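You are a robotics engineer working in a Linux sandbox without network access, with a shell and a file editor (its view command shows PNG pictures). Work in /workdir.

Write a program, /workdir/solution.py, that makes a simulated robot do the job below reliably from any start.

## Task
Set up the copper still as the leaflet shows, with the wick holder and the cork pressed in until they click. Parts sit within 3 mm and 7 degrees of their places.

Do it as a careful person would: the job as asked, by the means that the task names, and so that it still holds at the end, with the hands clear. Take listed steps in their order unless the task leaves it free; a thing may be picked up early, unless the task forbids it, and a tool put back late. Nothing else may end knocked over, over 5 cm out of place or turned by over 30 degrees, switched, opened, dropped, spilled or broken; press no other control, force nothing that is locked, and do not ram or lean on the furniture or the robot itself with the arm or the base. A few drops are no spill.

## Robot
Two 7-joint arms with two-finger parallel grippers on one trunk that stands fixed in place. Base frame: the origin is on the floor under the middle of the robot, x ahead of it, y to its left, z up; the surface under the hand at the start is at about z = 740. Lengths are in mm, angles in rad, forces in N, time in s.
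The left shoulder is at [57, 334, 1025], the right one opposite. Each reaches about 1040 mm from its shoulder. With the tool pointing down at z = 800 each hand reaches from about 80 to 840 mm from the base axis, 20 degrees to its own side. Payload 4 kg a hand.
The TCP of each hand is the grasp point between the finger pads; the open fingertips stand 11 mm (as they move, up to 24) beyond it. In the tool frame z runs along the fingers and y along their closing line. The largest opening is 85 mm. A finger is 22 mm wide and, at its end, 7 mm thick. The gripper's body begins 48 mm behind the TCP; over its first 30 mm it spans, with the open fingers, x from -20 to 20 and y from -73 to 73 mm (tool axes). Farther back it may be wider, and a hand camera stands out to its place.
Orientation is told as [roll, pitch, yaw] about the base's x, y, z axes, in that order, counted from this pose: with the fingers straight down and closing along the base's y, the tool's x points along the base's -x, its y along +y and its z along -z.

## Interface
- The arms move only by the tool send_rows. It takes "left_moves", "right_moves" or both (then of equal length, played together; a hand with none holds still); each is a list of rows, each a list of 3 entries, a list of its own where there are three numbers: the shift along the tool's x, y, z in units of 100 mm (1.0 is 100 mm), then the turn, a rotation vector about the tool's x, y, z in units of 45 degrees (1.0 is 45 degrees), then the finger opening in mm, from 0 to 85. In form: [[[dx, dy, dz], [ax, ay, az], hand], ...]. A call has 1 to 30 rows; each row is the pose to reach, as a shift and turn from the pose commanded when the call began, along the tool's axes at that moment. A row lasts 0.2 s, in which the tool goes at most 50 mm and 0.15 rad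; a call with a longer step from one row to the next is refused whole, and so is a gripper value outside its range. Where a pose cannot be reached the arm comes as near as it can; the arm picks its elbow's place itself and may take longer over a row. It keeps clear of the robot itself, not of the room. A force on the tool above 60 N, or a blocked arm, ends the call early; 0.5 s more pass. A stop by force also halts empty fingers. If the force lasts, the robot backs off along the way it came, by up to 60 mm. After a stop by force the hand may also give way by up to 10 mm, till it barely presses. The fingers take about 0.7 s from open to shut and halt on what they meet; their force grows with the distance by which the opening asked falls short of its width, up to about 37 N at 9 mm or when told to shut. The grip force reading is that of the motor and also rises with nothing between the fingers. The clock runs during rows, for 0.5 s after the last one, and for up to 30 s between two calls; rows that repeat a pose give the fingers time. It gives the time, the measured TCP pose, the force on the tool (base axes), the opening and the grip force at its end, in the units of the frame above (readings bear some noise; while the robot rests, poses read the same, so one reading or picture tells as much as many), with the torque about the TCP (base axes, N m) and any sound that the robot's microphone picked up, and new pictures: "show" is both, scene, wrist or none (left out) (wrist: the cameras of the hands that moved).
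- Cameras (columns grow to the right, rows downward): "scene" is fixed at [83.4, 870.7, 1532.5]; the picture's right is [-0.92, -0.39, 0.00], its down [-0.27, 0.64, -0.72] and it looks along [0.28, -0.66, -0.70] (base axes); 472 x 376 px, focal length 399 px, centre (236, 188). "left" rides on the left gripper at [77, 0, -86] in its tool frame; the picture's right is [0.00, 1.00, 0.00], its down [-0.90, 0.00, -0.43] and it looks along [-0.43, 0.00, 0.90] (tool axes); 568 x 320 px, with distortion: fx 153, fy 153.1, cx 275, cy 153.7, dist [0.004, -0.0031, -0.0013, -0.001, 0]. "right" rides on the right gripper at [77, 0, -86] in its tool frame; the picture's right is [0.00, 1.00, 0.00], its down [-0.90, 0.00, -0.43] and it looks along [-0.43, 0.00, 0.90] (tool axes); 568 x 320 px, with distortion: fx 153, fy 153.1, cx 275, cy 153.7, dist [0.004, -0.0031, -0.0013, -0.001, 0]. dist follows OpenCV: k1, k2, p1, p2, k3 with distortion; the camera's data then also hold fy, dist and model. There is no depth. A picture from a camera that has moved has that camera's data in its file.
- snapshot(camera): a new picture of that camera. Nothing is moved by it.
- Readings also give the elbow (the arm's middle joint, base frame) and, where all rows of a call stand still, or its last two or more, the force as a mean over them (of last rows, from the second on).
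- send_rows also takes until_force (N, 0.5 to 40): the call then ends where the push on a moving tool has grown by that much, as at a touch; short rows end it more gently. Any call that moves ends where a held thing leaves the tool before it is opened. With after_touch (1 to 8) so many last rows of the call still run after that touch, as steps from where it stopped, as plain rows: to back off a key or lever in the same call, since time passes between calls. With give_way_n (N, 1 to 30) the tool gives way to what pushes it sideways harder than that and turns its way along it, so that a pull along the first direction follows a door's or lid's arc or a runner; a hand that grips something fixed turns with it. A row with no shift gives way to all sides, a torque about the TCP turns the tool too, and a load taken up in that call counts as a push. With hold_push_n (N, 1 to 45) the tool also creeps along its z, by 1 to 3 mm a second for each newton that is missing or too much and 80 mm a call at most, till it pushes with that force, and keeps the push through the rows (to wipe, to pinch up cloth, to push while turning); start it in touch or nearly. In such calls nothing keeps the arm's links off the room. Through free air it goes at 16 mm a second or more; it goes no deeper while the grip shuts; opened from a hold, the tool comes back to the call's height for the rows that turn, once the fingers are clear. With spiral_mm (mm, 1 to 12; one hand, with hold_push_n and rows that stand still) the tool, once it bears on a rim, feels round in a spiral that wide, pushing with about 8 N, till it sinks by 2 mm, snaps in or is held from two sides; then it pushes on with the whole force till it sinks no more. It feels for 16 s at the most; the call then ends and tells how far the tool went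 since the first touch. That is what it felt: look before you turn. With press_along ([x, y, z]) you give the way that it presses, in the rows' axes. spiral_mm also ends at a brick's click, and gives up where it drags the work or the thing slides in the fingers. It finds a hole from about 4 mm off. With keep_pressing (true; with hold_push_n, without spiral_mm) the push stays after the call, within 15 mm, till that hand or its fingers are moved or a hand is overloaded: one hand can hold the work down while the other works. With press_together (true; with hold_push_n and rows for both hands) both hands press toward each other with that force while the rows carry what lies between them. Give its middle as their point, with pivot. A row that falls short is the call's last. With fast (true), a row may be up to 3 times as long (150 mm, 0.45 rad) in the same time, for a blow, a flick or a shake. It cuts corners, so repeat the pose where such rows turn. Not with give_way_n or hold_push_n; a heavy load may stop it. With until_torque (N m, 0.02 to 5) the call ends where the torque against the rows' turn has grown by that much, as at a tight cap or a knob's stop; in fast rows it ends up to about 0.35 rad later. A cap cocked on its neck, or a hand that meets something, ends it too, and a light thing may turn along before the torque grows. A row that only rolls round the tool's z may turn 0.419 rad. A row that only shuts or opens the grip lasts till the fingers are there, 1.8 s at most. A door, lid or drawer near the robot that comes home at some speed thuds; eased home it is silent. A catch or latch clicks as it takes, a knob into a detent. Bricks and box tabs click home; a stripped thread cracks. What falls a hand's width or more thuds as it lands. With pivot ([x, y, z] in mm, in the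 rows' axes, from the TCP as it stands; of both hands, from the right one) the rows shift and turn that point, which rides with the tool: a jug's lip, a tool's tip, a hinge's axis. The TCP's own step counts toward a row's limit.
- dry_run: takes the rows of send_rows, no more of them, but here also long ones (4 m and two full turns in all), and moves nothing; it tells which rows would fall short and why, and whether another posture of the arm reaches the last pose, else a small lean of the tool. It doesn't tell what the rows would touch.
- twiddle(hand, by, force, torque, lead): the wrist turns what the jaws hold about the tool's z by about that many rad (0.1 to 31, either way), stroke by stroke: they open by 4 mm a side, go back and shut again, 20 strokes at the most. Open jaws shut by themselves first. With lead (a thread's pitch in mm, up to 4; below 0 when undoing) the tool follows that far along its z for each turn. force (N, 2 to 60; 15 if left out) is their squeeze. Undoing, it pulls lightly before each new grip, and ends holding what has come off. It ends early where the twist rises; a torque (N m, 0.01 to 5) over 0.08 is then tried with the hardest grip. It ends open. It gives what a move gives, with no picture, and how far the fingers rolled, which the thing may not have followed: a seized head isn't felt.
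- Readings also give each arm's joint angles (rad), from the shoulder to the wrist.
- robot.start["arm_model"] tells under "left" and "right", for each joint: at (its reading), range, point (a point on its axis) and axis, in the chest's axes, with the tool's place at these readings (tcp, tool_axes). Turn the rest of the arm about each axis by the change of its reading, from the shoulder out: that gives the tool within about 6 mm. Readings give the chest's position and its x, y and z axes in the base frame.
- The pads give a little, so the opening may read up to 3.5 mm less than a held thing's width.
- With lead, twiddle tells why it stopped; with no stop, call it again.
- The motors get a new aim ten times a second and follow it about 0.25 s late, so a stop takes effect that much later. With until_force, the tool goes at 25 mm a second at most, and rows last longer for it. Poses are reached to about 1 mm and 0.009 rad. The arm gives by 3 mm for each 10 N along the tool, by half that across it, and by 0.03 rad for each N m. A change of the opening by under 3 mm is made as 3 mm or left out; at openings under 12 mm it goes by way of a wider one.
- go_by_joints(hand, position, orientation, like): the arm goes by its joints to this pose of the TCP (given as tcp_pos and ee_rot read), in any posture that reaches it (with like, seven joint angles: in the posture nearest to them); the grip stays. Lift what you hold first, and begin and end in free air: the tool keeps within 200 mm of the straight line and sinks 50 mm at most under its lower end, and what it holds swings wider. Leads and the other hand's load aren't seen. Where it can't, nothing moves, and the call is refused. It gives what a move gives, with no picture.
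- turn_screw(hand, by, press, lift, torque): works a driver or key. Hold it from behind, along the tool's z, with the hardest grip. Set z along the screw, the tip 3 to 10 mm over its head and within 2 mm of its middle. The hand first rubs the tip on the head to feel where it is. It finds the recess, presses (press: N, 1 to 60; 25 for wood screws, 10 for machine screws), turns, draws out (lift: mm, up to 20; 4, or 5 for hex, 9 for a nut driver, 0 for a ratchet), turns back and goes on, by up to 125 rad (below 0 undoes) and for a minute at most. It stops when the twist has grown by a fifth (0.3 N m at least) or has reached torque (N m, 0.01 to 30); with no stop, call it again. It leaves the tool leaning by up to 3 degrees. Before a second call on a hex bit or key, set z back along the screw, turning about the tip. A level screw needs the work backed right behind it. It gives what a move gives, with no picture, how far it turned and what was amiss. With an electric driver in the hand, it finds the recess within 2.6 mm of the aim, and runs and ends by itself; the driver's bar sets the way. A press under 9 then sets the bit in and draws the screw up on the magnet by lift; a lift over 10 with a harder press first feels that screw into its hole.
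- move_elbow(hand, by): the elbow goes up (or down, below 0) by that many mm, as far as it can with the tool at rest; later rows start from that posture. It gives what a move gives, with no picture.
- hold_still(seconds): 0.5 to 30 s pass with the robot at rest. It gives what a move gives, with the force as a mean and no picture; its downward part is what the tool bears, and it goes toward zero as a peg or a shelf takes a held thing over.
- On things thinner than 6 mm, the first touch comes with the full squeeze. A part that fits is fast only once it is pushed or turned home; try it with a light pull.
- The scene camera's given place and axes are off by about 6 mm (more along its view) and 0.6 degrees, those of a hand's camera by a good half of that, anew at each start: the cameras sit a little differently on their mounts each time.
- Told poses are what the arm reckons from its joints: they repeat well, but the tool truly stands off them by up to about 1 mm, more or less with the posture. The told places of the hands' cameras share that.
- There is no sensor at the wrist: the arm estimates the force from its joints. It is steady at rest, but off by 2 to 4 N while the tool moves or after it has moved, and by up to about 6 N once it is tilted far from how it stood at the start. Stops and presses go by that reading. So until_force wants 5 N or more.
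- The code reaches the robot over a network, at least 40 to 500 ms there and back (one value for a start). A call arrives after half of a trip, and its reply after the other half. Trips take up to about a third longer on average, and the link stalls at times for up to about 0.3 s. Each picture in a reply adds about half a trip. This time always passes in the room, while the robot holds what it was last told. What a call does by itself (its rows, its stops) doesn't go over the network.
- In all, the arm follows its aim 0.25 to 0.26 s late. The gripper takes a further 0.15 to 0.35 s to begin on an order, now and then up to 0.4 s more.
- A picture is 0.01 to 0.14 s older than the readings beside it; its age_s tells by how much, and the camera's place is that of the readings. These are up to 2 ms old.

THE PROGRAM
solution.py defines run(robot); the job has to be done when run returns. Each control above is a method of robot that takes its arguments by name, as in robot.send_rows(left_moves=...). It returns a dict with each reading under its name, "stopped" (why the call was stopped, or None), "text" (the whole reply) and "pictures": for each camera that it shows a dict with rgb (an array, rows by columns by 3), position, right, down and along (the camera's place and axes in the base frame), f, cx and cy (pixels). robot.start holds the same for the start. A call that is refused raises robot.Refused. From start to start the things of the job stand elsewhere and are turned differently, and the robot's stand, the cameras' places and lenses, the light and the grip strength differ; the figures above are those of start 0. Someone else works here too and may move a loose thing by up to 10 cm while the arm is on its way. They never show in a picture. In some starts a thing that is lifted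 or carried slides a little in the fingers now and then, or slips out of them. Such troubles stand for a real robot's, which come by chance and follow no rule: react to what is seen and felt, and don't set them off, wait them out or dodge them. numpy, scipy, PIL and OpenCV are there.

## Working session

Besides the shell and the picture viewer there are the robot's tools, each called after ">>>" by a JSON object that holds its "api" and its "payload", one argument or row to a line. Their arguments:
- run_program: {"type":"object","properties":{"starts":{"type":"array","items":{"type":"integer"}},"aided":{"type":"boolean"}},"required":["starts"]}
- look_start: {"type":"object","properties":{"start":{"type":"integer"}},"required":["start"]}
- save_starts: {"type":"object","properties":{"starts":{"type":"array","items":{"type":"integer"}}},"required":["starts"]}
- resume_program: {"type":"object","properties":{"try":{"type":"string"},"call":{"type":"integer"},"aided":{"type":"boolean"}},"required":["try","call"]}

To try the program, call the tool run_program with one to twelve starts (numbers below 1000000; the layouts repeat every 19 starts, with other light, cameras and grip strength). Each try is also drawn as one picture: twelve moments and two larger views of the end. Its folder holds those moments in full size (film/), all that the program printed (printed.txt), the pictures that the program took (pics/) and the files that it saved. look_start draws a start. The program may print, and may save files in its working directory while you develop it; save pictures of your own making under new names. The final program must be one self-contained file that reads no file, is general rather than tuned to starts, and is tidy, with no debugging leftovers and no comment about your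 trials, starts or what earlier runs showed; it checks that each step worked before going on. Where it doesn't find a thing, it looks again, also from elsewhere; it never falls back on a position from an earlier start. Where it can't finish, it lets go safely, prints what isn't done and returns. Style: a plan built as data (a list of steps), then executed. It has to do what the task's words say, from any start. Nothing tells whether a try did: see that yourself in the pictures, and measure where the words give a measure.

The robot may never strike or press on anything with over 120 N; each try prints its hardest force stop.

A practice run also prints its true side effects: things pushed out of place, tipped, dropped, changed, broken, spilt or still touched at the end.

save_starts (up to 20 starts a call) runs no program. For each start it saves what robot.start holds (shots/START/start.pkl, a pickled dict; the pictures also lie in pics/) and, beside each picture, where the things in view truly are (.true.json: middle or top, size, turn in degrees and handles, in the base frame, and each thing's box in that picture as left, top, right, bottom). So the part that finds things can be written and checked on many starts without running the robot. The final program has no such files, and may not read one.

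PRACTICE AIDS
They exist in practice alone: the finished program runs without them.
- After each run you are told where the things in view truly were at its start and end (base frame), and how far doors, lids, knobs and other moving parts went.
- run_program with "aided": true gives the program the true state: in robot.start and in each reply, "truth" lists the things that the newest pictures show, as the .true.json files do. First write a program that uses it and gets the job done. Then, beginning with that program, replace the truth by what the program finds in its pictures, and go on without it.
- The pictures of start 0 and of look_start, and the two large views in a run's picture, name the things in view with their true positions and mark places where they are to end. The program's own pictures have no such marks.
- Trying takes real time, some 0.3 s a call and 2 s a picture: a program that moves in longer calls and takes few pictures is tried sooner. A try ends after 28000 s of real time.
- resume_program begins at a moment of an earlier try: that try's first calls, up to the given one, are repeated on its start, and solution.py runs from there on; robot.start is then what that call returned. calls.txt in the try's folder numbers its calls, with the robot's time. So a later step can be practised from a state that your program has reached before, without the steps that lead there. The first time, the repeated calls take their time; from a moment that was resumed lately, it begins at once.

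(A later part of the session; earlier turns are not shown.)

```bash
cd /workdir && cat src/30_camera.py src/40_find.py src/45_kit.py
```

```text
# ---------------------------------------------------------------- pictures

GAMMA = 2.2


@dataclass
class Mount:
    """What has to be added to the told place and axes of a hand camera (in its own axes)."""
    fix: np.ndarray = field(default_factory=lambda: np.eye(4))


class Shot:
    """A picture of a hand camera, freed of distortion, with what maps between it and the room."""

    def __init__(self, picture, tool, gap, mount):
        self.tool, self.mount = tool, mount
        axes = np.array([picture["right"], picture["down"], picture["along"]], float).T
        self.told = pose(picture["position"], Rotation.from_matrix(axes).as_matrix())
        self.lens = np.array([[picture["f"], 0, picture["cx"]],
                              [0, picture.get("fy", picture["f"]), picture["cy"]], [0, 0, 1]], float)
        self.size = picture["rgb"].shape[1::-1]
        maps = cv2.initUndistortRectifyMap(self.lens, np.array(picture.get("dist", np.zeros(5)), float), None,
                                           self.lens, self.size, cv2.CV_32FC2)[0]
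        self.rgb = sample(np.ascontiguousarray(picture["rgb"]), maps, cv2.INTER_CUBIC)
        self.blind = ((maps < 2) | (maps > np.subtract(self.size, 3))).any(2)
        self.blind |= self.cover(carry(tool, corners(np.vstack([finger_boxes(gap), HAND_BOXES[:1]]))), 2)

    @cached_property
    def materials(self):
        return materials_in(self)

    @cached_property
    def light(self):
        """The picture in amounts of light, in which a blurred edge lies where the sharp one does."""
        return cv2.GaussianBlur((self.rgb.astype(np.float32) / 255) ** GAMMA, (0, 0), 0.6)

    @property
    def camera(self):
        return self.told @ self.mount.fix

    @property
    def eye(self):
        return self.camera[:3, 3]

    @property
    def matrix(self):
        return self.lens @ inverse(self.camera)[:3]

    def project(self, points):
        """Pixels of points in the room; points that are not in front land far outside."""
        matrix = self.matrix
        flat = points @ matrix[:, :3].T + matrix[:, 3]
        return flat[..., :2] / np.maximum(flat[..., 2:], 1e-2)

    def rays(self, pixels):
        return unit((pixels @ np.eye(2, 3) + UP) @ (self.camera[:3, :3] @ np.linalg.inv(self.lens)).T)

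    def sees(self, pixels):
        u, v = np.moveaxis(np.round(pixels).astype(int), -1, 0)
        inside = (u >= 0) & (u < self.size[0]) & (v >= 0) & (v < self.size[1])
        return inside & ~self.blind[np.where(inside, v, 0), np.where(inside, u, 0)]

    def cover(self, clouds, margin):
        """The pixels that the convex hulls of these clouds of points take up."""
        mask = np.zeros(self.size[::-1], np.uint8)
        for cloud in clouds:
            cloud = cloud[carry(inverse(self.camera), cloud)[:, 2] > 8]
            if len(cloud):
                cv2.fillConvexPoly(mask, cv2.convexHull(np.round(self.project(cloud)).astype(np.int32)), 1)
        return cv2.dilate(mask, np.ones((2 * margin + 1,) * 2, np.uint8)) > 0


def disc(radius):
    return cv2.getStructuringElement(cv2.MORPH_ELLIPSE, (2 * int(radius + 0.5) + 1,) * 2)


def sample(image, pixels, how=cv2.INTER_LINEAR):
    return cv2.remap(image, pixels.astype(np.float32), None, how, borderMode=cv2.BORDER_REPLICATE)


# ---------------------------------------------------------------- fitting shapes to edges

def hidden(points, eye, things):
    """Which points lie behind one of these things."""
    distances, rays = np.linalg.norm(points - eye, axis=1), unit(points - eye)
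    behind = np.zeros(len(points), bool)
    for thing in things:
        close = np.linalg.norm(np.cross(rays, thing.middle - eye), axis=1) < thing.shape.reach
        if close.any():
            met = thing.shape.cast(carry(inverse(thing.pose), eye), rays[close] @ thing.pose[:3, :3])[0]
            behind[close] |= met < distances[close] - 1.5
    return behind


def edges_near(shot, shape, place, spread, hiders=()):
    """For the shape's outline in one picture: its points in the room, their normals in the picture,
    how far along these the likeliest edge lies (pixels), how strong it is, and how plain it should be."""
    eye = carry(inverse(place), shot.eye)
    step = 2.0 * np.linalg.norm(eye - shape.middle) / shot.lens[0, 0]
    points, ways, plain = shape.outline(eye, place[2, :3], max(step, shape.reach / 60))
    points, ways = carry(place, points), ways @ place[:3, :3].T
    keep = shot.sees(shot.project(points)) & (points[:, 2] > TABLE + 0.5)
    keep &= ~hidden(points, shot.eye, hiders)
    points, ways, plain = points[keep], ways[keep], plain[keep]
    pixels = shot.project(points)
    if not len(points):
        return points, pixels, plain, plain, plain
    normals = unit(shot.project(points + 0.1 * ways) - pixels)[:, ::-1] * [1, -1]
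    offsets = np.arange(-2.5 * spread - 1, 2.5 * spread + 1.01, 0.25)
    colours = sample(shot.light, pixels[:, None] + offsets[:, None] * normals[:, None], cv2.INTER_CUBIC)
    slope = np.linalg.norm(colours[:, 4:] - colours[:, :-4], axis=2)
    before, here, after = slope[:, :-2], slope[:, 1:-1], slope[:, 2:]
    peak = (here >= before) & (here > after)
    found = offsets[3:-3] + 0.125 * (after - before) / np.maximum(2 * here - before - after, 1e-3)
    grey = np.maximum(colours[:, 3:-3].mean(2), 0.004)
    level = GAMMA * grey * (0.1 + 0.024 * grey ** (-1 / GAMMA))
    strength = here ** 2 / (here ** 2 + level ** 2)
    liking = peak * strength * np.exp(-0.5 * (found / spread) ** 2)
    best = np.arange(len(points)), liking.argmax(1)
    return points, normals, np.where(peak[best], found[best], 0), (peak * strength)[best], plain


def moved(place, motion, centre):
    """The pose after a shift motion[:3] and a turn motion[3:] about the centre."""
    rotation = turn(motion[3:])
    return pose(centre + rotation @ (place[:3, 3] - centre) + motion[:3], rotation @ place[:3, :3])


def pixel_rates(shot, points, normals, centre):
    """How fast each point moves along its normal with the six parts of a motion about the centre."""
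    here = shot.project(points)
    rates = np.stack([((shot.project(points + 0.01 * e) - here) * normals).sum(1) * 100 for e in np.eye(3)], 1)
    return np.hstack([rates, np.cross(points - centre, rates)])


def fit(shape, place, shots, slack, hiders=(), spreads=(3, 2, 1.5, 1, 1), frame=None, mount=None):
    """Moves a shape till its outline lies on the pictures' edges; returns its pose and the share of
    the outline that does.  slack: how far it is likely to be off along and about the axes of the frame
    (the room's if left out).  With a mount, the camera's seat on the hand is corrected as well."""
    axes, centre = (np.eye(3), carry(place, shape.middle)) if frame is None else (frame[:3, :3], frame[:3, 3])
    slack = np.r_[slack, [8, 8, 8, 0.01, 0.01, 0.01] if mount else np.zeros(6)]
    to_room = np.kron(np.eye(2), axes)
    state, support = np.zeros(12), 0.0
    for spread in spreads:
        now = moved(place, to_room @ (state * slack)[:6], centre)
        normal, pull, found, count = np.eye(12), -state, 0.0, 1e-9
        for shot in shots:
            points, normals, misses, trust, plain = edges_near(shot, shape, now, spread, hiders)
            rates = np.hstack([pixel_rates(shot, points, normals, centre) @ to_room,
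                               -pixel_rates(shot, points, normals, shot.eye) @ np.kron(np.eye(2), shot.camera[:3, :3])])
            rates *= slack
            weights = (trust * plain) ** 2 / (1 + (misses / (0.7 * spread)) ** 2)
            normal, pull = normal + rates.T @ (rates * weights[:, None]), pull + rates.T @ (weights * misses)
            found, count = found + (trust * np.exp(-0.5 * misses ** 2)) @ plain ** 2, count + plain @ plain
        change = np.linalg.solve(normal, pull)
        state, support = state + change, found / count
        if mount:
            mount.fix = mount.fix @ pose((change * slack)[6:9], turn((change * slack)[9:]))
    return moved(place, to_room @ (state * slack)[:6], centre), support


# ---------------------------------------------------------------- finding things by their colours

# Per material: mean and spread of brightness, redness and blueness (logarithmic, against the table's green).
TINTS = [(GREEN, (-0.15, 0.00, 0.00), (0.55, 0.06, 0.06)),
         (WOOD, (0.42, 0.54, -0.08), (0.30, 0.06, 0.06)),
         (WOOD, (0.70, 0.51, -0.17), (0.22, 0.07, 0.05)),
         (COPPER, (0.15, 0.93, -0.35), (0.55, 0.15, 0.13)),
         (COPPER, (-0.75, 1.60, -0.25), (0.50, 0.45, 0.25)),
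         (BRASS, (0.25, 0.54, -0.65), (0.55, 0.12, 0.28)),
         (IRON, (-0.75, 0.27, 0.18), (0.40, 0.09, 0.08)),
         (STEEL, (0.62, 0.31, 0.21), (0.35, 0.06, 0.06)),
         (WHITE, (1.38, 0.33, 0.26), (0.27, 0.06, 0.06)),
         (BLUE, (-0.40, -0.06, 1.10), (0.50, 0.16, 0.32)),
         (PURPLE, (0.05, 0.45, 0.73), (0.35, 0.08, 0.17)),
         (HOLE, (-1.50, 0.45, -0.25), (0.45, 0.50, 0.60))]


def materials_in(shot):
    """For each pixel, how much it looks like each material (0 to 255)."""
    logs = np.log(shot.rgb.astype(np.float32) + 6)
    red, green, blue = np.moveaxis(logs, -1, 0)
    table = (green - red > 0.12) & (green - blue > 0.08) & ~shot.blind
    logs -= np.median(logs[table if table.sum() > 200 else ~shot.blind], axis=0)
    tint = logs @ np.array([[1 / 3, 1, 0], [1 / 3, -1, -1], [1 / 3, 0, 1]], np.float32)
    tint[shot.rgb.min(2) > 243] = (1.15, 0.33, 0.25)      # glare
    likeness = np.zeros((*green.shape, HOLE + 1), np.float32)
    for material, mean, spread in TINTS:
        away = (tint - np.float32(mean)) / np.float32(spread)
        likeness[..., material] += (1 + np.einsum("ijk,ijk->ij", away, away) / 4) ** -3
    likeness /= likeness.sum(2, keepdims=True) + 0.01
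    likeness[..., COPPER] += 0.5 * likeness[..., HOLE]
    likeness[..., STEEL] += 0.5 * likeness[..., WHITE]
    return (255 * likeness).astype(np.uint8)


@lru_cache(maxsize=None)
def top_view(shape, rest):
    """Points on what shows of a resting shape from above and on the table round it,
    with their materials and their shares in the whole."""
    rest = np.reshape(rest, (4, 4))
    cloud = carry(rest, shape.points)
    low, high = cloud.min(0)[:2], cloud.max(0)[:2]
    step = max(1.0, (high - low).max() / 150)
    rim = int(np.ceil(max(6.0, shape.reach / 12) / step))
    ticks = [np.arange(a - step * (rim + 1), b + step * (rim + 2), step) for a, b in zip(low, high)]
    grid = np.stack(np.meshgrid(*ticks, [0.0], indexing="ij"), -1).reshape(-1, 3)
    eye = np.array([*(low + high) / 2, 2e4])
    rays = unit(grid - eye)
    distance, faces = shape.cast(carry(inverse(rest), eye), rays @ rest[:3, :3])
    material = shape.materials[faces]
    solid = (material >= 0).reshape(len(ticks[0]), -1).astype(np.uint8)
    gaps = cv2.distanceTransform(1 - solid, cv2.DIST_L2, 3).ravel()
    grid[material >= 0] = (eye + rays * np.where(material >= 0, distance, 0)[:, None])[material >= 0]
    material[(gaps > rim / 3) & (gaps <= rim)] = GREEN
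    chosen, shares = [], []
    for m in np.unique(material[material >= 0]):
        every = np.flatnonzero(material == m)
        some = np.random.default_rng(0).permutation(every)[:90]
        chosen += list(some)
        shares += [(1 if m == GREEN else len(every) / solid.sum()) / len(some)] * len(some)
    return grid[chosen], material[chosen], np.array(shares)


def slide(shape, place, shots, span, hiders=()):
    """Shifts a shape over the table, by the span at most, to where the pictures' colours suit it best:
    its own within its outline, others round it.  Returns how well they do (up to 1) and the pose."""
    ticks = np.linspace(-span, span, 11 if span else 1)
    shifts = np.stack(np.meshgrid(ticks, ticks, [0.0]), -1).reshape(-1, 1, 3)
    sums, weights = np.zeros((2, len(shifts))), np.full((2, len(shifts)), 8.0)
    for shot in shots:
        flat = shot.project(carry(place, shape.points[::5]))
        low, high = np.clip([flat.min(0), flat.max(0)], -100, 700)
        step = max(np.sqrt(np.prod(high - low + 1)) / 19, 1)
        rim = 1.4 * step + 3
        grid = np.stack(np.meshgrid(*[np.arange(a - rim, b + rim + 1, step) for a, b in zip(low, high)]), -1)
        rays = shot.rays(grid.reshape(-1, 2))
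        distance, faces = shape.cast(carry(inverse(place), shot.eye), rays @ place[:3, :3])
        solid, material = faces >= 0, shape.materials[faces]
        gaps = step * cv2.distanceTransform((~solid).reshape(grid.shape[:2]).astype(np.uint8), cv2.DIST_L2, 3).ravel()
        points = shot.eye + rays * np.where(solid, distance, np.linalg.norm(carry(place, shape.middle) - shot.eye))[:, None]
        clear = ~hidden(np.where(solid[:, None], points, shot.eye + 2000 * rays), shot.eye, hiders)
        clear &= (material != STEEL) | ~mirrors_table(
            rays @ place[:3, :3], shape.normals(carry(inverse(place), points), faces), place[2, :3])
        own = np.setdiff1d(material, (-1, HOLE))
        for k, chosen in enumerate((clear & solid, clear & (gaps > 2.2) & (gaps < rim))):
            pixels = shot.project(points[chosen] + shifts)
            seen = shot.sees(pixels)
            u, v = np.moveaxis(np.round(pixels).astype(int) * seen[..., None], -1, 0)
            shown = shot.materials[v, u] / np.float32(255)
            if k:
                suits = 0.6 * shown[..., GREEN] + 0.4 * (1 - shown[..., own].max(2, initial=0))
            else:
                suits = 0.4 * (1 - shown[..., GREEN]) + 0.6 * shown[:, np.arange(chosen.sum()), material[chosen]]
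            sums[k], weights[k] = sums[k] + (suits * seen).sum(1), weights[k] + seen.sum(1)
    scores = (sums / weights).sum(0) - 1
    return scores.max(), shifted(place, shifts[scores.argmax(), 0])


def best_views(shots, cloud, count):
    """The few pictures that show a cloud of points best: whole, from near and steeply."""
    def worth(shot):
        way = shot.eye - cloud.mean(0)
        return shot.sees(shot.project(cloud[::7])).mean() ** 3 * way[2] ** 2 / np.linalg.norm(way) ** 3
    return sorted(shots, key=worth)[::-1][:count]


class Evidence:
    """Which material the pictures show at each cell of a stretch of the table, level by level.
    Steep and near views count most; what known things cover in a picture doesn't count."""

    def __init__(self, shots, low, high, cell, height, known=(), table=None):
        self.low, self.cell, self.rise = np.array(low, float), cell, 2.4 * cell
        self.counts = np.ceil((np.subtract(high, low)) / cell).astype(int)
        views = []
        for shot in shots:
            rays = shot.rays(np.stack(np.meshgrid(*map(np.arange, shot.size)), -1))
            steep, above = np.maximum(-rays[..., 2], 0.01), shot.eye[2] - TABLE
            weight = steep ** 8 * (300 / above) ** 2
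            weight[shot.blind | shot.cover([thing.body.points for thing in known], 1)] = 0
            materials = shot.materials
            if table is not None:      # the walls tell nothing
                lands = shot.eye[:2] + rays[..., :2] * (above / steep)[..., None]
                materials = materials * ((lands > table.min(0) + (-200, 9)) & (lands < table.max(0) - 9)).all(2)[..., None]
            views.append((shot, materials, weight.astype(np.float32)))
        self.levels = np.stack([self._level(views, TABLE + self.rise * k) for k in range(int(height / self.rise) + 2)])
        self.ground = np.ones(self.counts, bool) if table is None else self.inside(table)      # for a thing's middle
        for thing in known:
            self.rule_out(self.inside(thing.body.points))

    def _level(self, views, z):
        total = np.zeros((*self.counts, HOLE + 1), np.float32)
        weights = np.full(self.counts, 1e-4, np.float32)
        for shot, materials, weight in views:
            span = 2.4 * (shot.eye[2] - z) * np.array([[-1], [1]])
            start, end = np.clip((shot.eye[:2] + span - self.low) / self.cell, 0, self.counts).astype(int)
            if (end > start).all():
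                x, y = self.low + start * self.cell
                warp = shot.matrix @ [[0, self.cell, x], [self.cell, 0, y], [0, 0, z], [0, 0, 1]]
                seen, heft = [cv2.warpPerspective(image, warp, tuple(map(int, (end - start)[::-1])),
                                                  flags=cv2.WARP_INVERSE_MAP | cv2.INTER_LINEAR)
                              for image in (materials, weight)]
                window = tuple(map(slice, start, end))
                total[window] += seen * heft[..., None]
                weights[window] += heft
        shares = np.moveaxis(total / weights[..., None], -1, 0) * (100 / 255)
        shares[1:] -= 0.5 * shares[GREEN]
        return shares.astype(np.int8)

    def table(self):
        """The corners of the rectangle round the largest green patch, or None."""
        mask = cv2.morphologyEx((self.levels[0, GREEN] > 50).astype(np.uint8), cv2.MORPH_OPEN, np.ones((3, 3)))
        _, labels, stats, _ = cv2.connectedComponentsWithStats(mask)
        if len(stats) < 2:
            return None
        cells = np.argwhere(labels == 1 + stats[1:, cv2.CC_STAT_AREA].argmax())
        return self.low + self.cell * cv2.boxPoints(cv2.minAreaRect(cells.astype(np.float32)))

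    def inside(self, points):
        """The cells within the convex hull of these points of the room."""
        cells = np.round((points[:, :2] - self.low) / self.cell).astype(np.int32)
        return cv2.fillConvexPoly(np.zeros(self.counts, np.uint8), cv2.convexHull(cells[:, ::-1].copy()), 1) > 0

    def rule_out(self, cells):
        """Nothing more is to be found in these cells."""
        self.levels[:, GREEN, cells] = 80
        self.levels[:, GREEN + 1:, cells] = -50
        self.ground[cells] = False

    def spots(self, count):
        """The middles of the few largest patches on the table that are not green and not yet explained."""
        other = self.levels[1:6, GREEN + 1:].clip(0).sum(1, dtype=np.int16).max(0) > 55
        mask = cv2.morphologyEx((other & self.ground).astype(np.uint8), cv2.MORPH_OPEN, np.ones((3, 3)))
        _, _, stats, middles = cv2.connectedComponentsWithStats(mask)
        width = np.minimum(stats[1:, cv2.CC_STAT_WIDTH], stats[1:, cv2.CC_STAT_HEIGHT])
        return [np.r_[self.low + self.cell * middles[1 + i, ::-1], TABLE + 15] for i in np.argsort(-width)[:count]]

    def matches(self, shape, rest, period, count):
        """The best few places of a shape that rests so, as (score up to 1, pose).
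        period: the turn about the vertical after which it looks the same (0 for any)."""
        points, materials, shares = top_view(shape, tuple(rest.ravel()))
        levels = np.clip(np.round(points[:, 2] / self.rise).astype(int), 0, len(self.levels) - 1)
        main = materials == np.bincount(materials, shares * np.where(materials == HOLE, 0.05, materials != GREEN)).argmax()
        crowd = [np.sort(np.linalg.norm(points[main] - p, axis=1))[:20].sum() for p in points[main]]
        anchor = np.flatnonzero(main)[np.argmin(crowd)]
        stride = 1 + int(shape.reach / 15 / self.cell)
        seeds = cv2.dilate((self.levels[levels[anchor], materials[anchor]] > 25).astype(np.uint8), np.ones((3, 3)))
        seeded = np.argwhere(seeds[::stride, ::stride]) * stride
        steps = np.array([self.counts[1], 1])
        planes = (levels * (HOLE + 1) + materials) * self.counts.prod()
        turns = max(1, int(period * shape.reach / (1.6 * self.cell * stride)))
        parts = np.float32(np.c_[materials == GREEN, materials != GREEN] * shares[:, None] / 100)
        found = []
        for yaw in np.arange(turns) * period / turns:
            offsets = (points - points[anchor]) @ turn(UP * yaw).T
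            middle = np.round(offsets[materials != GREEN, :2].mean(0) / self.cell).astype(int)
            cells = seeded[self.ground.take((seeded + middle) @ steps, mode="clip")]
            picks = (cells @ steps)[:, None] + planes + np.round(offsets[:, :2] / self.cell).astype(int) @ steps
            scores = (self.levels.take(picks, mode="clip") @ parts).clip(0).prod(1)
            origins = self.low + cells * self.cell - (turn(UP * yaw) @ points[anchor])[:2]
            found.append(np.c_[scores, origins, np.full(len(cells), yaw)][np.argsort(-scores)[:400]])
        found, best = np.vstack(found), []
        while len(found) and len(best) < count:
            score, x, y, yaw = found[found[:, 0].argmax()]
            best.append((score, pose((x, y, TABLE), yaw=yaw) @ rest))
            found = found[(np.hypot(*(found[:, 1:3] - (x, y)).T) > max(12, shape.reach / 3))
                          | (abs(wrap(found[:, 3] - yaw, period or 1)) > 0.7)]
        return best


# ---------------------------------------------------------------- the parts

def rests_of(shape):
    """The poses in which a shape can rest on a flat top, the upright one first."""
    points, middle = shape.points, shape.points.mean(0)
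    if len(shape.lathes) == 1 or shape is COIL:
        ways = [np.array([np.sin(a), 0, -np.cos(a)]) for a in np.radians(np.arange(0, 181, 2))]
        points = np.c_[np.hypot(*points[:, :2].T), 0 * points[:, 1], points[:, 2]]
        points, middle = np.vstack([points, points * (-1, 1, 1)]), middle * UP
        heights = ((points - middle) @ np.transpose(ways)).max(0)
        padded = np.r_[heights[1], heights, heights[-2]]
        downs = [way for way, a, b, c in zip(ways, padded, padded[1:], padded[2:]) if a > b <= c]
    else:
        downs = [-UP, UP]
    rests = []
    for down in downs:
        rotation = turn([0, np.arctan2(down[0], -down[2]), 0])
        rests.append(pose(-UP * (points @ rotation.T)[:, 2].min(), rotation))
    return rests


@dataclass(frozen=True)
class Grip:
    """A line on a part along which the pads can take it, and its width there.  The fingers come along
    the part's -z and close along its y, or else along these axes turned by a rotation vector.
    leans: they may also come at a slant about the line that they close along."""
    width: float
    start: tuple
    end: tuple
    turned: tuple = (0, 0, 0)
    leans: bool = True


def round_grip(width, low, high):
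    return Grip(width, (0, 0, low), (0, 0, high))


def flat_grip(low, high, inner, outer):
    """On two faces that are square to the part's axis."""
    return Grip(high - low, (0, -inner, (low + high) / 2), (0, -outer, (low + high) / 2), (np.pi / 2, 0, 0), False)


class Kind:
    """A sort of part.  period: the turn about its own axis after which it looks the same (0 for any)."""

    def __init__(self, shape, *grips, period=0.0, topples=False):
        self.shape, self.grips, self.period, self.rests = shape, grips, period, rests_of(shape)
        self.usual = [rest for rest in self.rests if tilt_of(rest) < (1.7 if topples else 0.1)]

    def period_at(self, rest):
        return self.period if abs(rest[2, 2]) > 0.99 else WHOLE


THIRD, WHOLE = 2 * np.pi / 3, 2 * np.pi
LEGS = ["first leg", "second leg", "third leg"]
RACKS = {"leg rack": (LEG_RACK, {name: (x, 0, 14) for name, x in zip(LEGS, (-47, 0, 47))}),
         "pipe rack": (PIPE_RACK, {"pipe": (0, 0, 21)})}
KINDS = {
    "boiler": Kind(BOILER, round_grip(58, 53, 69)),
    "dome": Kind(DOME, round_grip(20.8, 47, 60)),
    "can": Kind(CAN, round_grip(58.4, 8, 94)),
    "column": Kind(COLUMN, round_grip(58, 10, 56)),
    "trivet": Kind(TRIVET, Grip(6.2, (0, -41.6, 0), (0, -41.6, 11.7)), period=THIRD),
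    "tripod": Kind(TRIPOD, Grip(56.4, (0, 0, 81), (0, 0, 92), (0, 0, np.pi / 2)), period=THIRD),
    "basket": Kind(BASKET, round_grip(12, 24, 46)),
    "flask": Kind(FLASK, round_grip(34, 0, 32), round_grip(18, 42, 50)),
    "lid": Kind(LID, round_grip(27.6, 8.5, 19.5)),
    "lamp": Kind(LAMP, round_grip(44, 0, 13), round_grip(20.4, 19, 27)),
    "sieve": Kind(SIEVE, round_grip(12, 2, 17)),
    "coil": Kind(COIL, round_grip(16, 94, 126), round_grip(42, 40, 85), topples=True),
    "funnel": Kind(FUNNEL, round_grip(34, 24, 33), topples=True),
    "thermometer": Kind(THERMOMETER, round_grip(29.2, 20, 31.7), flat_grip(20, 31.7, 3, 14.6), topples=True),
    "wick holder": Kind(WICK, round_grip(17.4, 8, 18.3), flat_grip(0, 24.6, -3.6, 3.6), topples=True),
    "cork": Kind(CORK, round_grip(19, 8, 21.5), flat_grip(0, 21.5, -5.7, 5.7), topples=True)}
LOOSE = list(KINDS)
KINDS.update(dict.fromkeys(LEGS, Kind(LEG, round_grip(14.8, 12, 52))),
             pipe=Kind(PIPE, *[Grip(10, (-24, 0, 48.2), (0, 0, 50), (roll, 0, 0)) for roll in (0, -0.3, 0.3)],
                       period=WHOLE))
KINDS.update({name: Kind(joined((rack, (0, 0, 0)), *[(KINDS[part].shape, at) for part, at in parts.items()]), period=WHOLE)
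              for name, (rack, parts) in RACKS.items()})
```

```bash
cd /workdir && cat src/50_room.py src/60_hand.py
```

```text
# ---------------------------------------------------------------- the room

FAR = 30.0      # clearances are not told apart beyond this


class Trouble(Exception):
    """A step did not go as it should."""


class Obstacle:
    """Points to keep away from, by a margin more than from others."""

    def __init__(self, points, margin=0.0):
        self.points, self.margin = np.asarray(points, np.float32), margin
        self.low, self.high = self.points.min(0) - margin, self.points.max(0) + margin

    def near(self, low, high):
        return (self.low < high + FAR).all() and (self.high > low - FAR).all()


class Thing:
    """A shape at its place in the room."""

    def __init__(self, name, shape, place, margin=0.0):
        self.name, self.shape, self.margin = name, shape, margin
        self.put(place)

    def put(self, place):
        self.pose, self.middle = place, carry(place, self.shape.middle)
        self.body = Obstacle(carry(place, self.shape.points), self.margin)


def box_clearance(boxes, points):
    """The least distance from boxes to points, below 0 where a point is inside one."""
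    points = points[((points > boxes[:, 0].min(0) - FAR) & (points < boxes[:, 1].max(0) + FAR)).all(1)]
    if not len(points):
        return FAR
    outside = [np.abs(points[:, k, None] - boxes[:, :, k].mean(1)) - np.ptp(boxes[:, :, k], axis=1) / 2
               for k in range(3)]
    return np.maximum(np.maximum(outside[0], outside[1]), outside[2]).min()


class Room:
    """The table, the walls to its right and behind it, and the things on it that are not in a hand."""

    def __init__(self, table):
        self.table, self.things = table, {}
        self.floor = TABLE + 280      # all that has not been found yet is taken to be lower than this
        sides = [(a + b) / 2 for a, b in zip(table, np.roll(table, 1, axis=0))]
        outward = unit(sides - table.mean(0))
        self.walls = [(outward[i], outward[i] @ sides[i]) for i in (outward[:, 1].argmin(), outward[:, 0].argmax())]

    def add(self, thing):
        self.things[thing.name] = thing
        return thing

    def bodies(self, skip=()):
        return [thing.body for thing in self.things.values() if thing not in skip]

    def within(self, point, margin=0.0):
        return cv2.pointPolygonTest(self.table.astype(np.float32), tuple(map(float, point[:2])), True) >= margin

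    def wall_clearance(self, points):
        sill = np.where(points[:, 2] > TABLE + 230, 28, 8)
        return min((offset - points[:, :2] @ normal - sill).min() for normal, offset in self.walls)

    def clearance(self, tool, boxes, obstacles, floor):
        """How far boxes that ride with the tool stay from the walls and these obstacles, and thrice
        how far from the floor's height."""
        points = carry(tool, corners(boxes).reshape(-1, 3))
        low, high, back = points.min(0), points.max(0), inverse(tool).astype(np.float32)
        least = min(FAR, 3 * (low[2] - floor), self.wall_clearance(points))
        for obstacle in obstacles:
            if least > 0 and obstacle.near(low, high):
                local = obstacle.points @ back[:3, :3].T + back[:3, 3]
                grown = np.float32(boxes + [[-obstacle.margin], [obstacle.margin]])
                least = min(least, box_clearance(grown, local))
        return least

    def arm_clearance(self, spine, obstacles, radius=52.0):
        """The same for an arm that runs through these points."""
        least = min(FAR, self.wall_clearance(spine) - radius)
        for start, end in zip(spine, spine[1:]):
            low, high, along = np.minimum(start, end) - radius, np.maximum(start, end) + radius, end - start
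            for obstacle in obstacles:
                if obstacle.near(low, high):
                    offsets = obstacle.points - start
                    offsets -= np.outer(np.clip(offsets @ along / (along @ along), 0, 1), along)
                    least = min(least, np.sqrt((offsets ** 2).sum(1).min()) - radius - obstacle.margin)
        return least


# ---------------------------------------------------------------- arms

WRIST = np.array([0.0, 0.0, -310.0])      # where the wrist's axes meet, in the tool's frame
ROOMY = 10.0                              # the clearance that is kept on the way
LEEWAY = 0.2                              # the angle that is kept from the joints' ends


class Dropped(Trouble):
    """What the hand held has left it."""


class Chain:
    """An arm's joints, to foresee its postures."""

    def __init__(self, model, chest):
        self.rest, self.limits = np.array(model["at"]), np.array(model["range"])
        self.points, self.axes = np.array(model["point"]) + chest, unit(model["axis"])
        self.tool = pose(np.array(model["tcp"]) + chest, np.array(model["tool_axes"]).T)
        self.shoulder = np.r_[self.points[0, :2], self.points[1, 2]]
        self.upper, self.lower = np.linalg.norm(self.points[[3, 5]] - self.points[[1, 3]], axis=1)

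    def forward(self, joints):
        """The tool's pose, and a point on each joint's axis with that axis."""
        rotation, shift, points, axes = np.eye(3), np.zeros(3), [], []
        for point, axis, angle in zip(self.points, self.axes, joints - self.rest):
            points.append(rotation @ point + shift)
            axes.append(rotation @ axis)
            rotation = rotation @ turn(axis * angle)
            shift = points[-1] - rotation @ point
        return pose(shift, rotation) @ self.tool, np.array(points), np.array(axes)

    def spine(self, joints):
        return self.forward(joints)[1][[1, 3, 5, 6]]

    def in_reach(self, goal):
        return 265 < np.linalg.norm(carry(goal, WRIST) - self.shoulder) < self.upper + self.lower - 16

    def step(self, joints, goal, free=1.0):
        """The least change of the free joints that brings the tool to a goal close by, or None."""
        for _ in range(10):
            tool, points, axes = self.forward(joints)
            miss = np.r_[(goal[:3, 3] - tool[:3, 3]) / 300, cv2.Rodrigues(goal[:3, :3] @ tool[:3, :3].T)[0][:, 0]]
            if np.linalg.norm(miss) < 3e-3:
                return joints
            rates = np.vstack([np.cross(axes, tool[:3, 3] - points).T / 300, axes.T]) * free
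            change = rates.T @ np.linalg.solve(rates @ rates.T + 1e-4 * np.eye(6), miss)
            joints = joints + change / max(1, 2 * np.abs(change).max())
        return None

    def posture(self, goal):
        """The joints that bring the tool to the goal with the elbow straight up, or None."""
        if not self.in_reach(goal):
            return None
        out = carry(goal, WRIST) - self.shoulder
        a, b, c = self.upper, self.lower, np.linalg.norm(out)
        pitch = np.arccos(out[2] / c) - np.arccos((a * a + c * c - b * b) / (2 * a * c))
        bend = np.arccos((c * c - a * a - b * b) / (2 * a * b))
        point = np.arctan2(goal[:2, 2] @ unit(out[:2]), goal[2, 2]) % (2 * np.pi)
        joints = np.array([np.arctan2(out[1], out[0]) * self.axes[0, 2], pitch, 0, bend, 0, point - pitch - bend, 0])
        tool, _, axes = self.forward(joints)
        joints[6] = np.arctan2(np.cross(tool[:3, 0], goal[:3, 0]) @ axes[6], tool[:3, 0] @ goal[:3, 0])
        joints = self.step(joints, goal, np.arange(7) != 2)
        return None if joints is None else wrap(joints)

    def leeway(self, joints):
        """The least angle that is left to any joint's end; a stretched elbow or wrist counts as one."""
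        if joints is None:
            return -1.0
        return min((joints - self.limits[:, 0]).min(), (self.limits[:, 1] - joints).min(),
                   joints[3] - 0.15, joints[5] - 0.1)


def between(start, goal, pace, swing=0.14):
    """Evenly spaced poses after the start up to the goal, at most a pace and a swing apart."""
    shift, spin = goal[:3, 3] - start[:3, 3], turn_vector(goal[:3, :3] @ start[:3, :3].T)
    count = max(1, int(np.ceil(max(np.linalg.norm(shift) / pace, np.linalg.norm(spin) / swing))))
    return [pose(start[:3, 3] + shift * s, turn(spin * s) @ start[:3, :3])
            for s in np.arange(1, count + 1) / count]


def sweep(start, goal, corners_on_way, yaw, pace):
    """Poses from the start over some points to the goal, resting a row at each of them.  The tool turns
    on the legs that are not upright, going round the vertical by the given yaw."""
    points = np.array([start[:3, 3], *corners_on_way, goal[:3, 3]])
    legs = np.diff(points, axis=0)
    level = np.linalg.norm(legs[:, :2], axis=1) + 1e-3 * (np.arange(len(legs)) == len(legs) // 2)
    marks = np.r_[0, np.cumsum(level) / level.sum()]
    lean = turn_vector(turn(-UP * yaw) @ goal[:3, :3] @ start[:3, :3].T)
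    poses = []
    for point, leg, before, after in zip(points, legs, marks, marks[1:]):
        count = np.ceil(max(np.linalg.norm(leg) / pace, (after - before) * np.linalg.norm(UP * yaw + lean) / 0.125))
        for s in np.arange(1, count + 1) / max(count, 1):
            share = before + s * (after - before)
            poses.append(pose(point + s * leg, turn(UP * yaw * share) @ turn(lean * share) @ start[:3, :3]))
        poses += poses[-1:] * int(count > 0)
    return poses[:-1] or [goal]


class Link:
    """The robot, and the newest of its readings."""

    def __init__(self, robot):
        self.robot, self.readings = robot, robot.start

    def call(self, control, **arguments):
        try:
            reply = getattr(self.robot, control)(**arguments)
        except self.robot.Refused as reason:
            raise Trouble(f"{control} was refused: {reason}") from reason
        if "left_tcp_pos" in reply:
            self.readings = reply
        return reply


class Hand:
    """One arm with its gripper and camera.  It moves only while the other one is parked."""

    def __init__(self, link, name):
        self.link, self.name, self.mount = link, name, Mount()
        self.side = 1 if name == "left" else -1
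        self.chain = Chain(link.readings["arm_model"][name], np.array(link.readings["chest position"]))
        self.aim, self.opening = self.pose, 85.0
        self.room = self.other = self.load = self.hold = None
        self.home = pose((345, 55 + 345 * self.side, 1070), tool_axes(self.side * np.pi / 2))
        spine = np.vstack([self.chain.spine(self.chain.posture(self.home)), self.home[:3, 3]])
        self.parked = Obstacle([*np.vstack([np.linspace(a, b, 12) for a, b in zip(spine, spine[1:])]),
                                *carry(self.home, [(50, 0, -90), (50, 0, -160), (0, 25, -60), (0, -25, -60)])], 55)
        self.foot = Obstacle(self.chain.shoulder + np.outer(np.arange(-300, 30, 30), UP), 60)
        self.at_home = self.adrift = False

    def reading(self, what):
        return np.array(self.link.readings[f"{self.name}_{what}"], float)

    @property
    def pose(self):
        return pose(self.reading("tcp_pos"),
                    Rotation.from_euler("xyz", self.reading("ee_rot")).as_matrix() @ tool_axes(0))

    @property
    def gap(self):
        return float(self.reading("finger_gap"))

    # -- what is in the way

    def boxes(self):
        """Boxes round the hand with its load, or at the opening that it has and the one it is to have."""
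        boxes = [finger_boxes(self.gap), HAND_BOXES]
        if self.load:
            points = self.load.shape.points
            for slab in np.array_split(carry(self.hold, points[np.argsort(points[:, 2])]), 3):
                boxes.append([[slab.min(0), slab.max(0)]])
        elif abs(self.opening - self.gap) > 3:
            boxes.append(finger_boxes(self.opening))
        return np.vstack(boxes)

    def clearance(self, tool, boxes, skip=(), floor=None):
        obstacles = [*self.room.bodies(skip), self.other.parked, self.other.foot, self.foot]
        return self.room.clearance(tool, boxes, obstacles, floor or self.room.floor)

    def ease(self, joints):
        """The leeway of a posture; below 0 if the arm comes too near to something in it."""
        leeway = self.chain.leeway(joints)
        if leeway > 0 and self.room.arm_clearance(self.chain.spine(joints), [*self.room.bodies(), self.other.parked]) < 5:
            return -1.0
        return leeway

    def passable(self, poses):
        """Whether the hand can go through these poses from where it is."""
        boxes, joints = self.boxes(), self.reading("joint angles")
        if not all(map(self.chain.in_reach, poses[2:])):
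            return False
        fine = [p for a, b in zip([self.aim, *poses], poses) for p in between(a, b, 2 * ROOMY)]
        at_first = self.clearance(self.aim, boxes)
        if any(self.clearance(p, boxes) < min(ROOMY, at_first - 1 + 2 * i) for i, p in enumerate(fine)):
            return False
        least = min(LEEWAY / 2, self.ease(joints) - 0.02)
        for p in poses:
            joints = self.chain.step(joints, p)
            if joints is None or self.ease(joints) < least:
                return False
        return True

    def route(self, goal, patience=0):
        """Rows that lead to the goal, as low and as short as there is room for, or None."""
        there = self.chain.posture(goal)
        if there is None:
            return None
        here, start = self.reading("joint angles"), self.aim
        swing = (there - here) @ (1, 0, -1, 0, 0, 0, 1) * self.chain.axes[0, 2]      # roughly the turn about the vertical
        yaw = swing + wrap(heading_of(goal) - heading_of(start) - swing)
        a, b = start[:3, 3], goal[:3, 3]
        top = max(a[2], b[2])
        ways = [[]] + [[(*a[:2], top + up), (*b[:2], top + up)] for up in (0, 35, 70, 120, 180)]
        chance = np.random.default_rng(0)
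        detours = []
        for _ in range(patience):
            bearing, out = self.side * chance.uniform(-1.1, 0.5), chance.uniform(300, 580)
            hub = (*(self.chain.shoulder[:2] + out * np.array([np.cos(bearing), np.sin(bearing)])),
                   chance.uniform(860, 1130))
            detours.append([a + UP * chance.choice([0, 30, 70]), hub, b + UP * chance.choice([0, 30, 70])])
        detours.sort(key=lambda way: np.linalg.norm(np.diff([a, *way, b], axis=0), axis=1).sum())
        for way in ways + detours:
            poses = sweep(start, goal, way, yaw, 36 if self.load else 46)
            if self.passable(poses):
                return poses
        return None

    # -- moving

    def send(self, poses, **options):
        """One call of rows.  Returns the reply; "done" in it tells that no stop or limit cut it short."""
        steps = [inverse(self.aim) @ p for p in poses]
        rows = [[(s[:3, 3] / 100).tolist(), (turn_vector(s[:3, :3]) / (np.pi / 4)).tolist(), float(self.opening)]
                for s in steps]
        reply = self.link.call("send_rows", **{f"{self.name}_moves": rows}, **options)
        reply["done"] = not reply["stopped"] and "out of reach" not in reply["text"]
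        self.aim = poses[-1] if reply["done"] else self.pose
        self.at_home, self.adrift = False, self.adrift and not reply["stopped"]
        if self.load and "left the tool" in (reply["stopped"] or ""):
            raise Dropped(f"the {self.load.name} slipped out of the fingers")
        return reply

    def follow(self, poses):
        for row in range(0, len(poses), 23):
            reply = self.send(poses[row:row + 23])
            if not reply["done"]:
                raise Trouble(f"the {self.name} arm was stopped: {reply['stopped'] or 'out of reach'}")

    def go(self, goal, pace=40.0):
        """Straight to a pose close by."""
        self.follow(between(self.aim, goal, pace))

    def feel_to(self, goal, pace, force):
        """Straight toward a pose till the push grows by that force; returns how far above it the tool is."""
        poses = between(self.aim, goal, pace)
        for row in range(0, len(poses), 30):
            if not self.send(poses[row:row + 30], until_force=force)["done"]:
                break
        return self.pose[2, 3] - goal[2, 3]

    def clear_above(self, tool, least=0.0):
        """The lowest pose straight above a tool's from which the hand can travel."""
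        boxes = self.boxes()
        for up in np.arange(least, 200, 6):
            if self.clearance(shifted(tool, UP * up), boxes) > ROOMY + 2:
                return shifted(tool, UP * up)
        return shifted(tool, UP * (least + 50))

    def rise(self):
        self.go(self.clear_above(self.pose if self.adrift else self.aim, 10), 14)
        if self.adrift:      # after a push, where the arm is told to be is only roughly known
            self.by_joints(self.aim, self.reading("joint angles"))

    def by_joints(self, goal, like):
        turned_by = Rotation.from_matrix(goal[:3, :3] @ tool_axes(0)).as_euler("xyz")
        reply = self.link.call("go_by_joints", hand=self.name, position=goal[:3, 3].tolist(),
                               orientation=turned_by.tolist(), like=like.tolist())
        self.aim, self.adrift = self.pose if reply["stopped"] else goal, False

    def settle_elbow(self, goal):
        """To the goal, with the elbow straight up."""
        self.by_joints(goal, self.chain.posture(goal))

    def push(self, force, spiral=None):
        """Presses straight down with a force; with a spiral's width, it feels round for a hole first."""
        options = {"spiral_mm": spiral} if spiral else {}
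        reply = self.send([self.aim] * 10, hold_push_n=force, press_along=(-UP @ self.aim[:3, :3]).tolist(), **options)
        if not reply["stopped"]:
            self.aim, self.adrift = shifted(self.pose, -UP * max(0.0, self.reading("force")[2]) / 2), True
        return reply

    def travel(self, goal, poses=None):
        """To any pose in free air."""
        self.other.park()
        poses = poses or self.route(goal, 60)
        if not poses:
            raise Trouble(f"the {self.name} arm finds no free way")
        self.follow(poses)
        if abs(self.reading("joint angles")[2]) > 0.5 and self.clearance(goal, self.boxes()) > 2 * ROOMY:
            self.settle_elbow(goal)

    def park(self):
        if not self.at_home:
            self.follow(self.route(self.home, 100) or between(self.aim, self.home, 20))
            self.settle_elbow(self.home)
            self.at_home = True

    def grip(self, opening):
        self.opening = opening
        return self.send([self.aim])

    # -- looking

    def look(self):
        reply = self.link.call("snapshot", camera=self.name)
        if self.load:
            self.load.put(self.pose @ self.hold)
        return Shot(reply["pictures"][self.name], self.pose, self.gap, self.mount)

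    def look_at(self, target, distance, slant=0.0, facing=None):
        """A picture of a point from about that distance, along a line about that far off the vertical,
        if it can be had.  facing: the yaw that the line should have."""
        self.other.park()
        options = []
        for yaw, far, off, steep in itertools.product(
                np.arange(12) * np.pi / 6 + (facing or 0), (1, 1.25, 1.6, 2.1),
                (-0.05, 0.12) if self.load else (-0.15, -0.45, 0.1), {slant, -slant, 0.3, -0.3, 0.6, -0.6, 0.9}):
            axes = tool_axes(yaw, steep + off)
            line = turn(UP * yaw) @ (np.sin(steep), 0, -np.cos(steep))
            tool = pose(target - far * distance * line - axes @ CAMERA_AT, axes)
            cost = (2.5 * np.log(far) + 3.5 * abs(abs(steep) - slant) + 0.5 * abs(off + 0.1) + 0.3 * abs(steep + off)
                    + np.linalg.norm(tool[:3, 3] - self.aim[:3, 3]) / 600
                    + (0.12 * (3 - np.trace(axes.T @ self.aim[:3, :3])) if facing is None
                       else 1.2 * abs(wrap(yaw + np.pi * (steep < 0) - facing))))
            if self.chain.in_reach(tool):
                options.append((cost, tool))
        boxes, tries = self.boxes(), 0
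        for _, tool in sorted(options, key=lambda option: option[0]):
            if self.clearance(tool, boxes) > ROOMY + 2 and self.ease(self.chain.posture(tool)) > LEEWAY + 0.1:
                poses, tries = self.route(tool, 10), tries + 1
                if poses:
                    self.travel(tool, poses)
                    return self.look()
                if tries > 12:
                    break
        raise Trouble(f"the {self.name} camera can't get a view")
```

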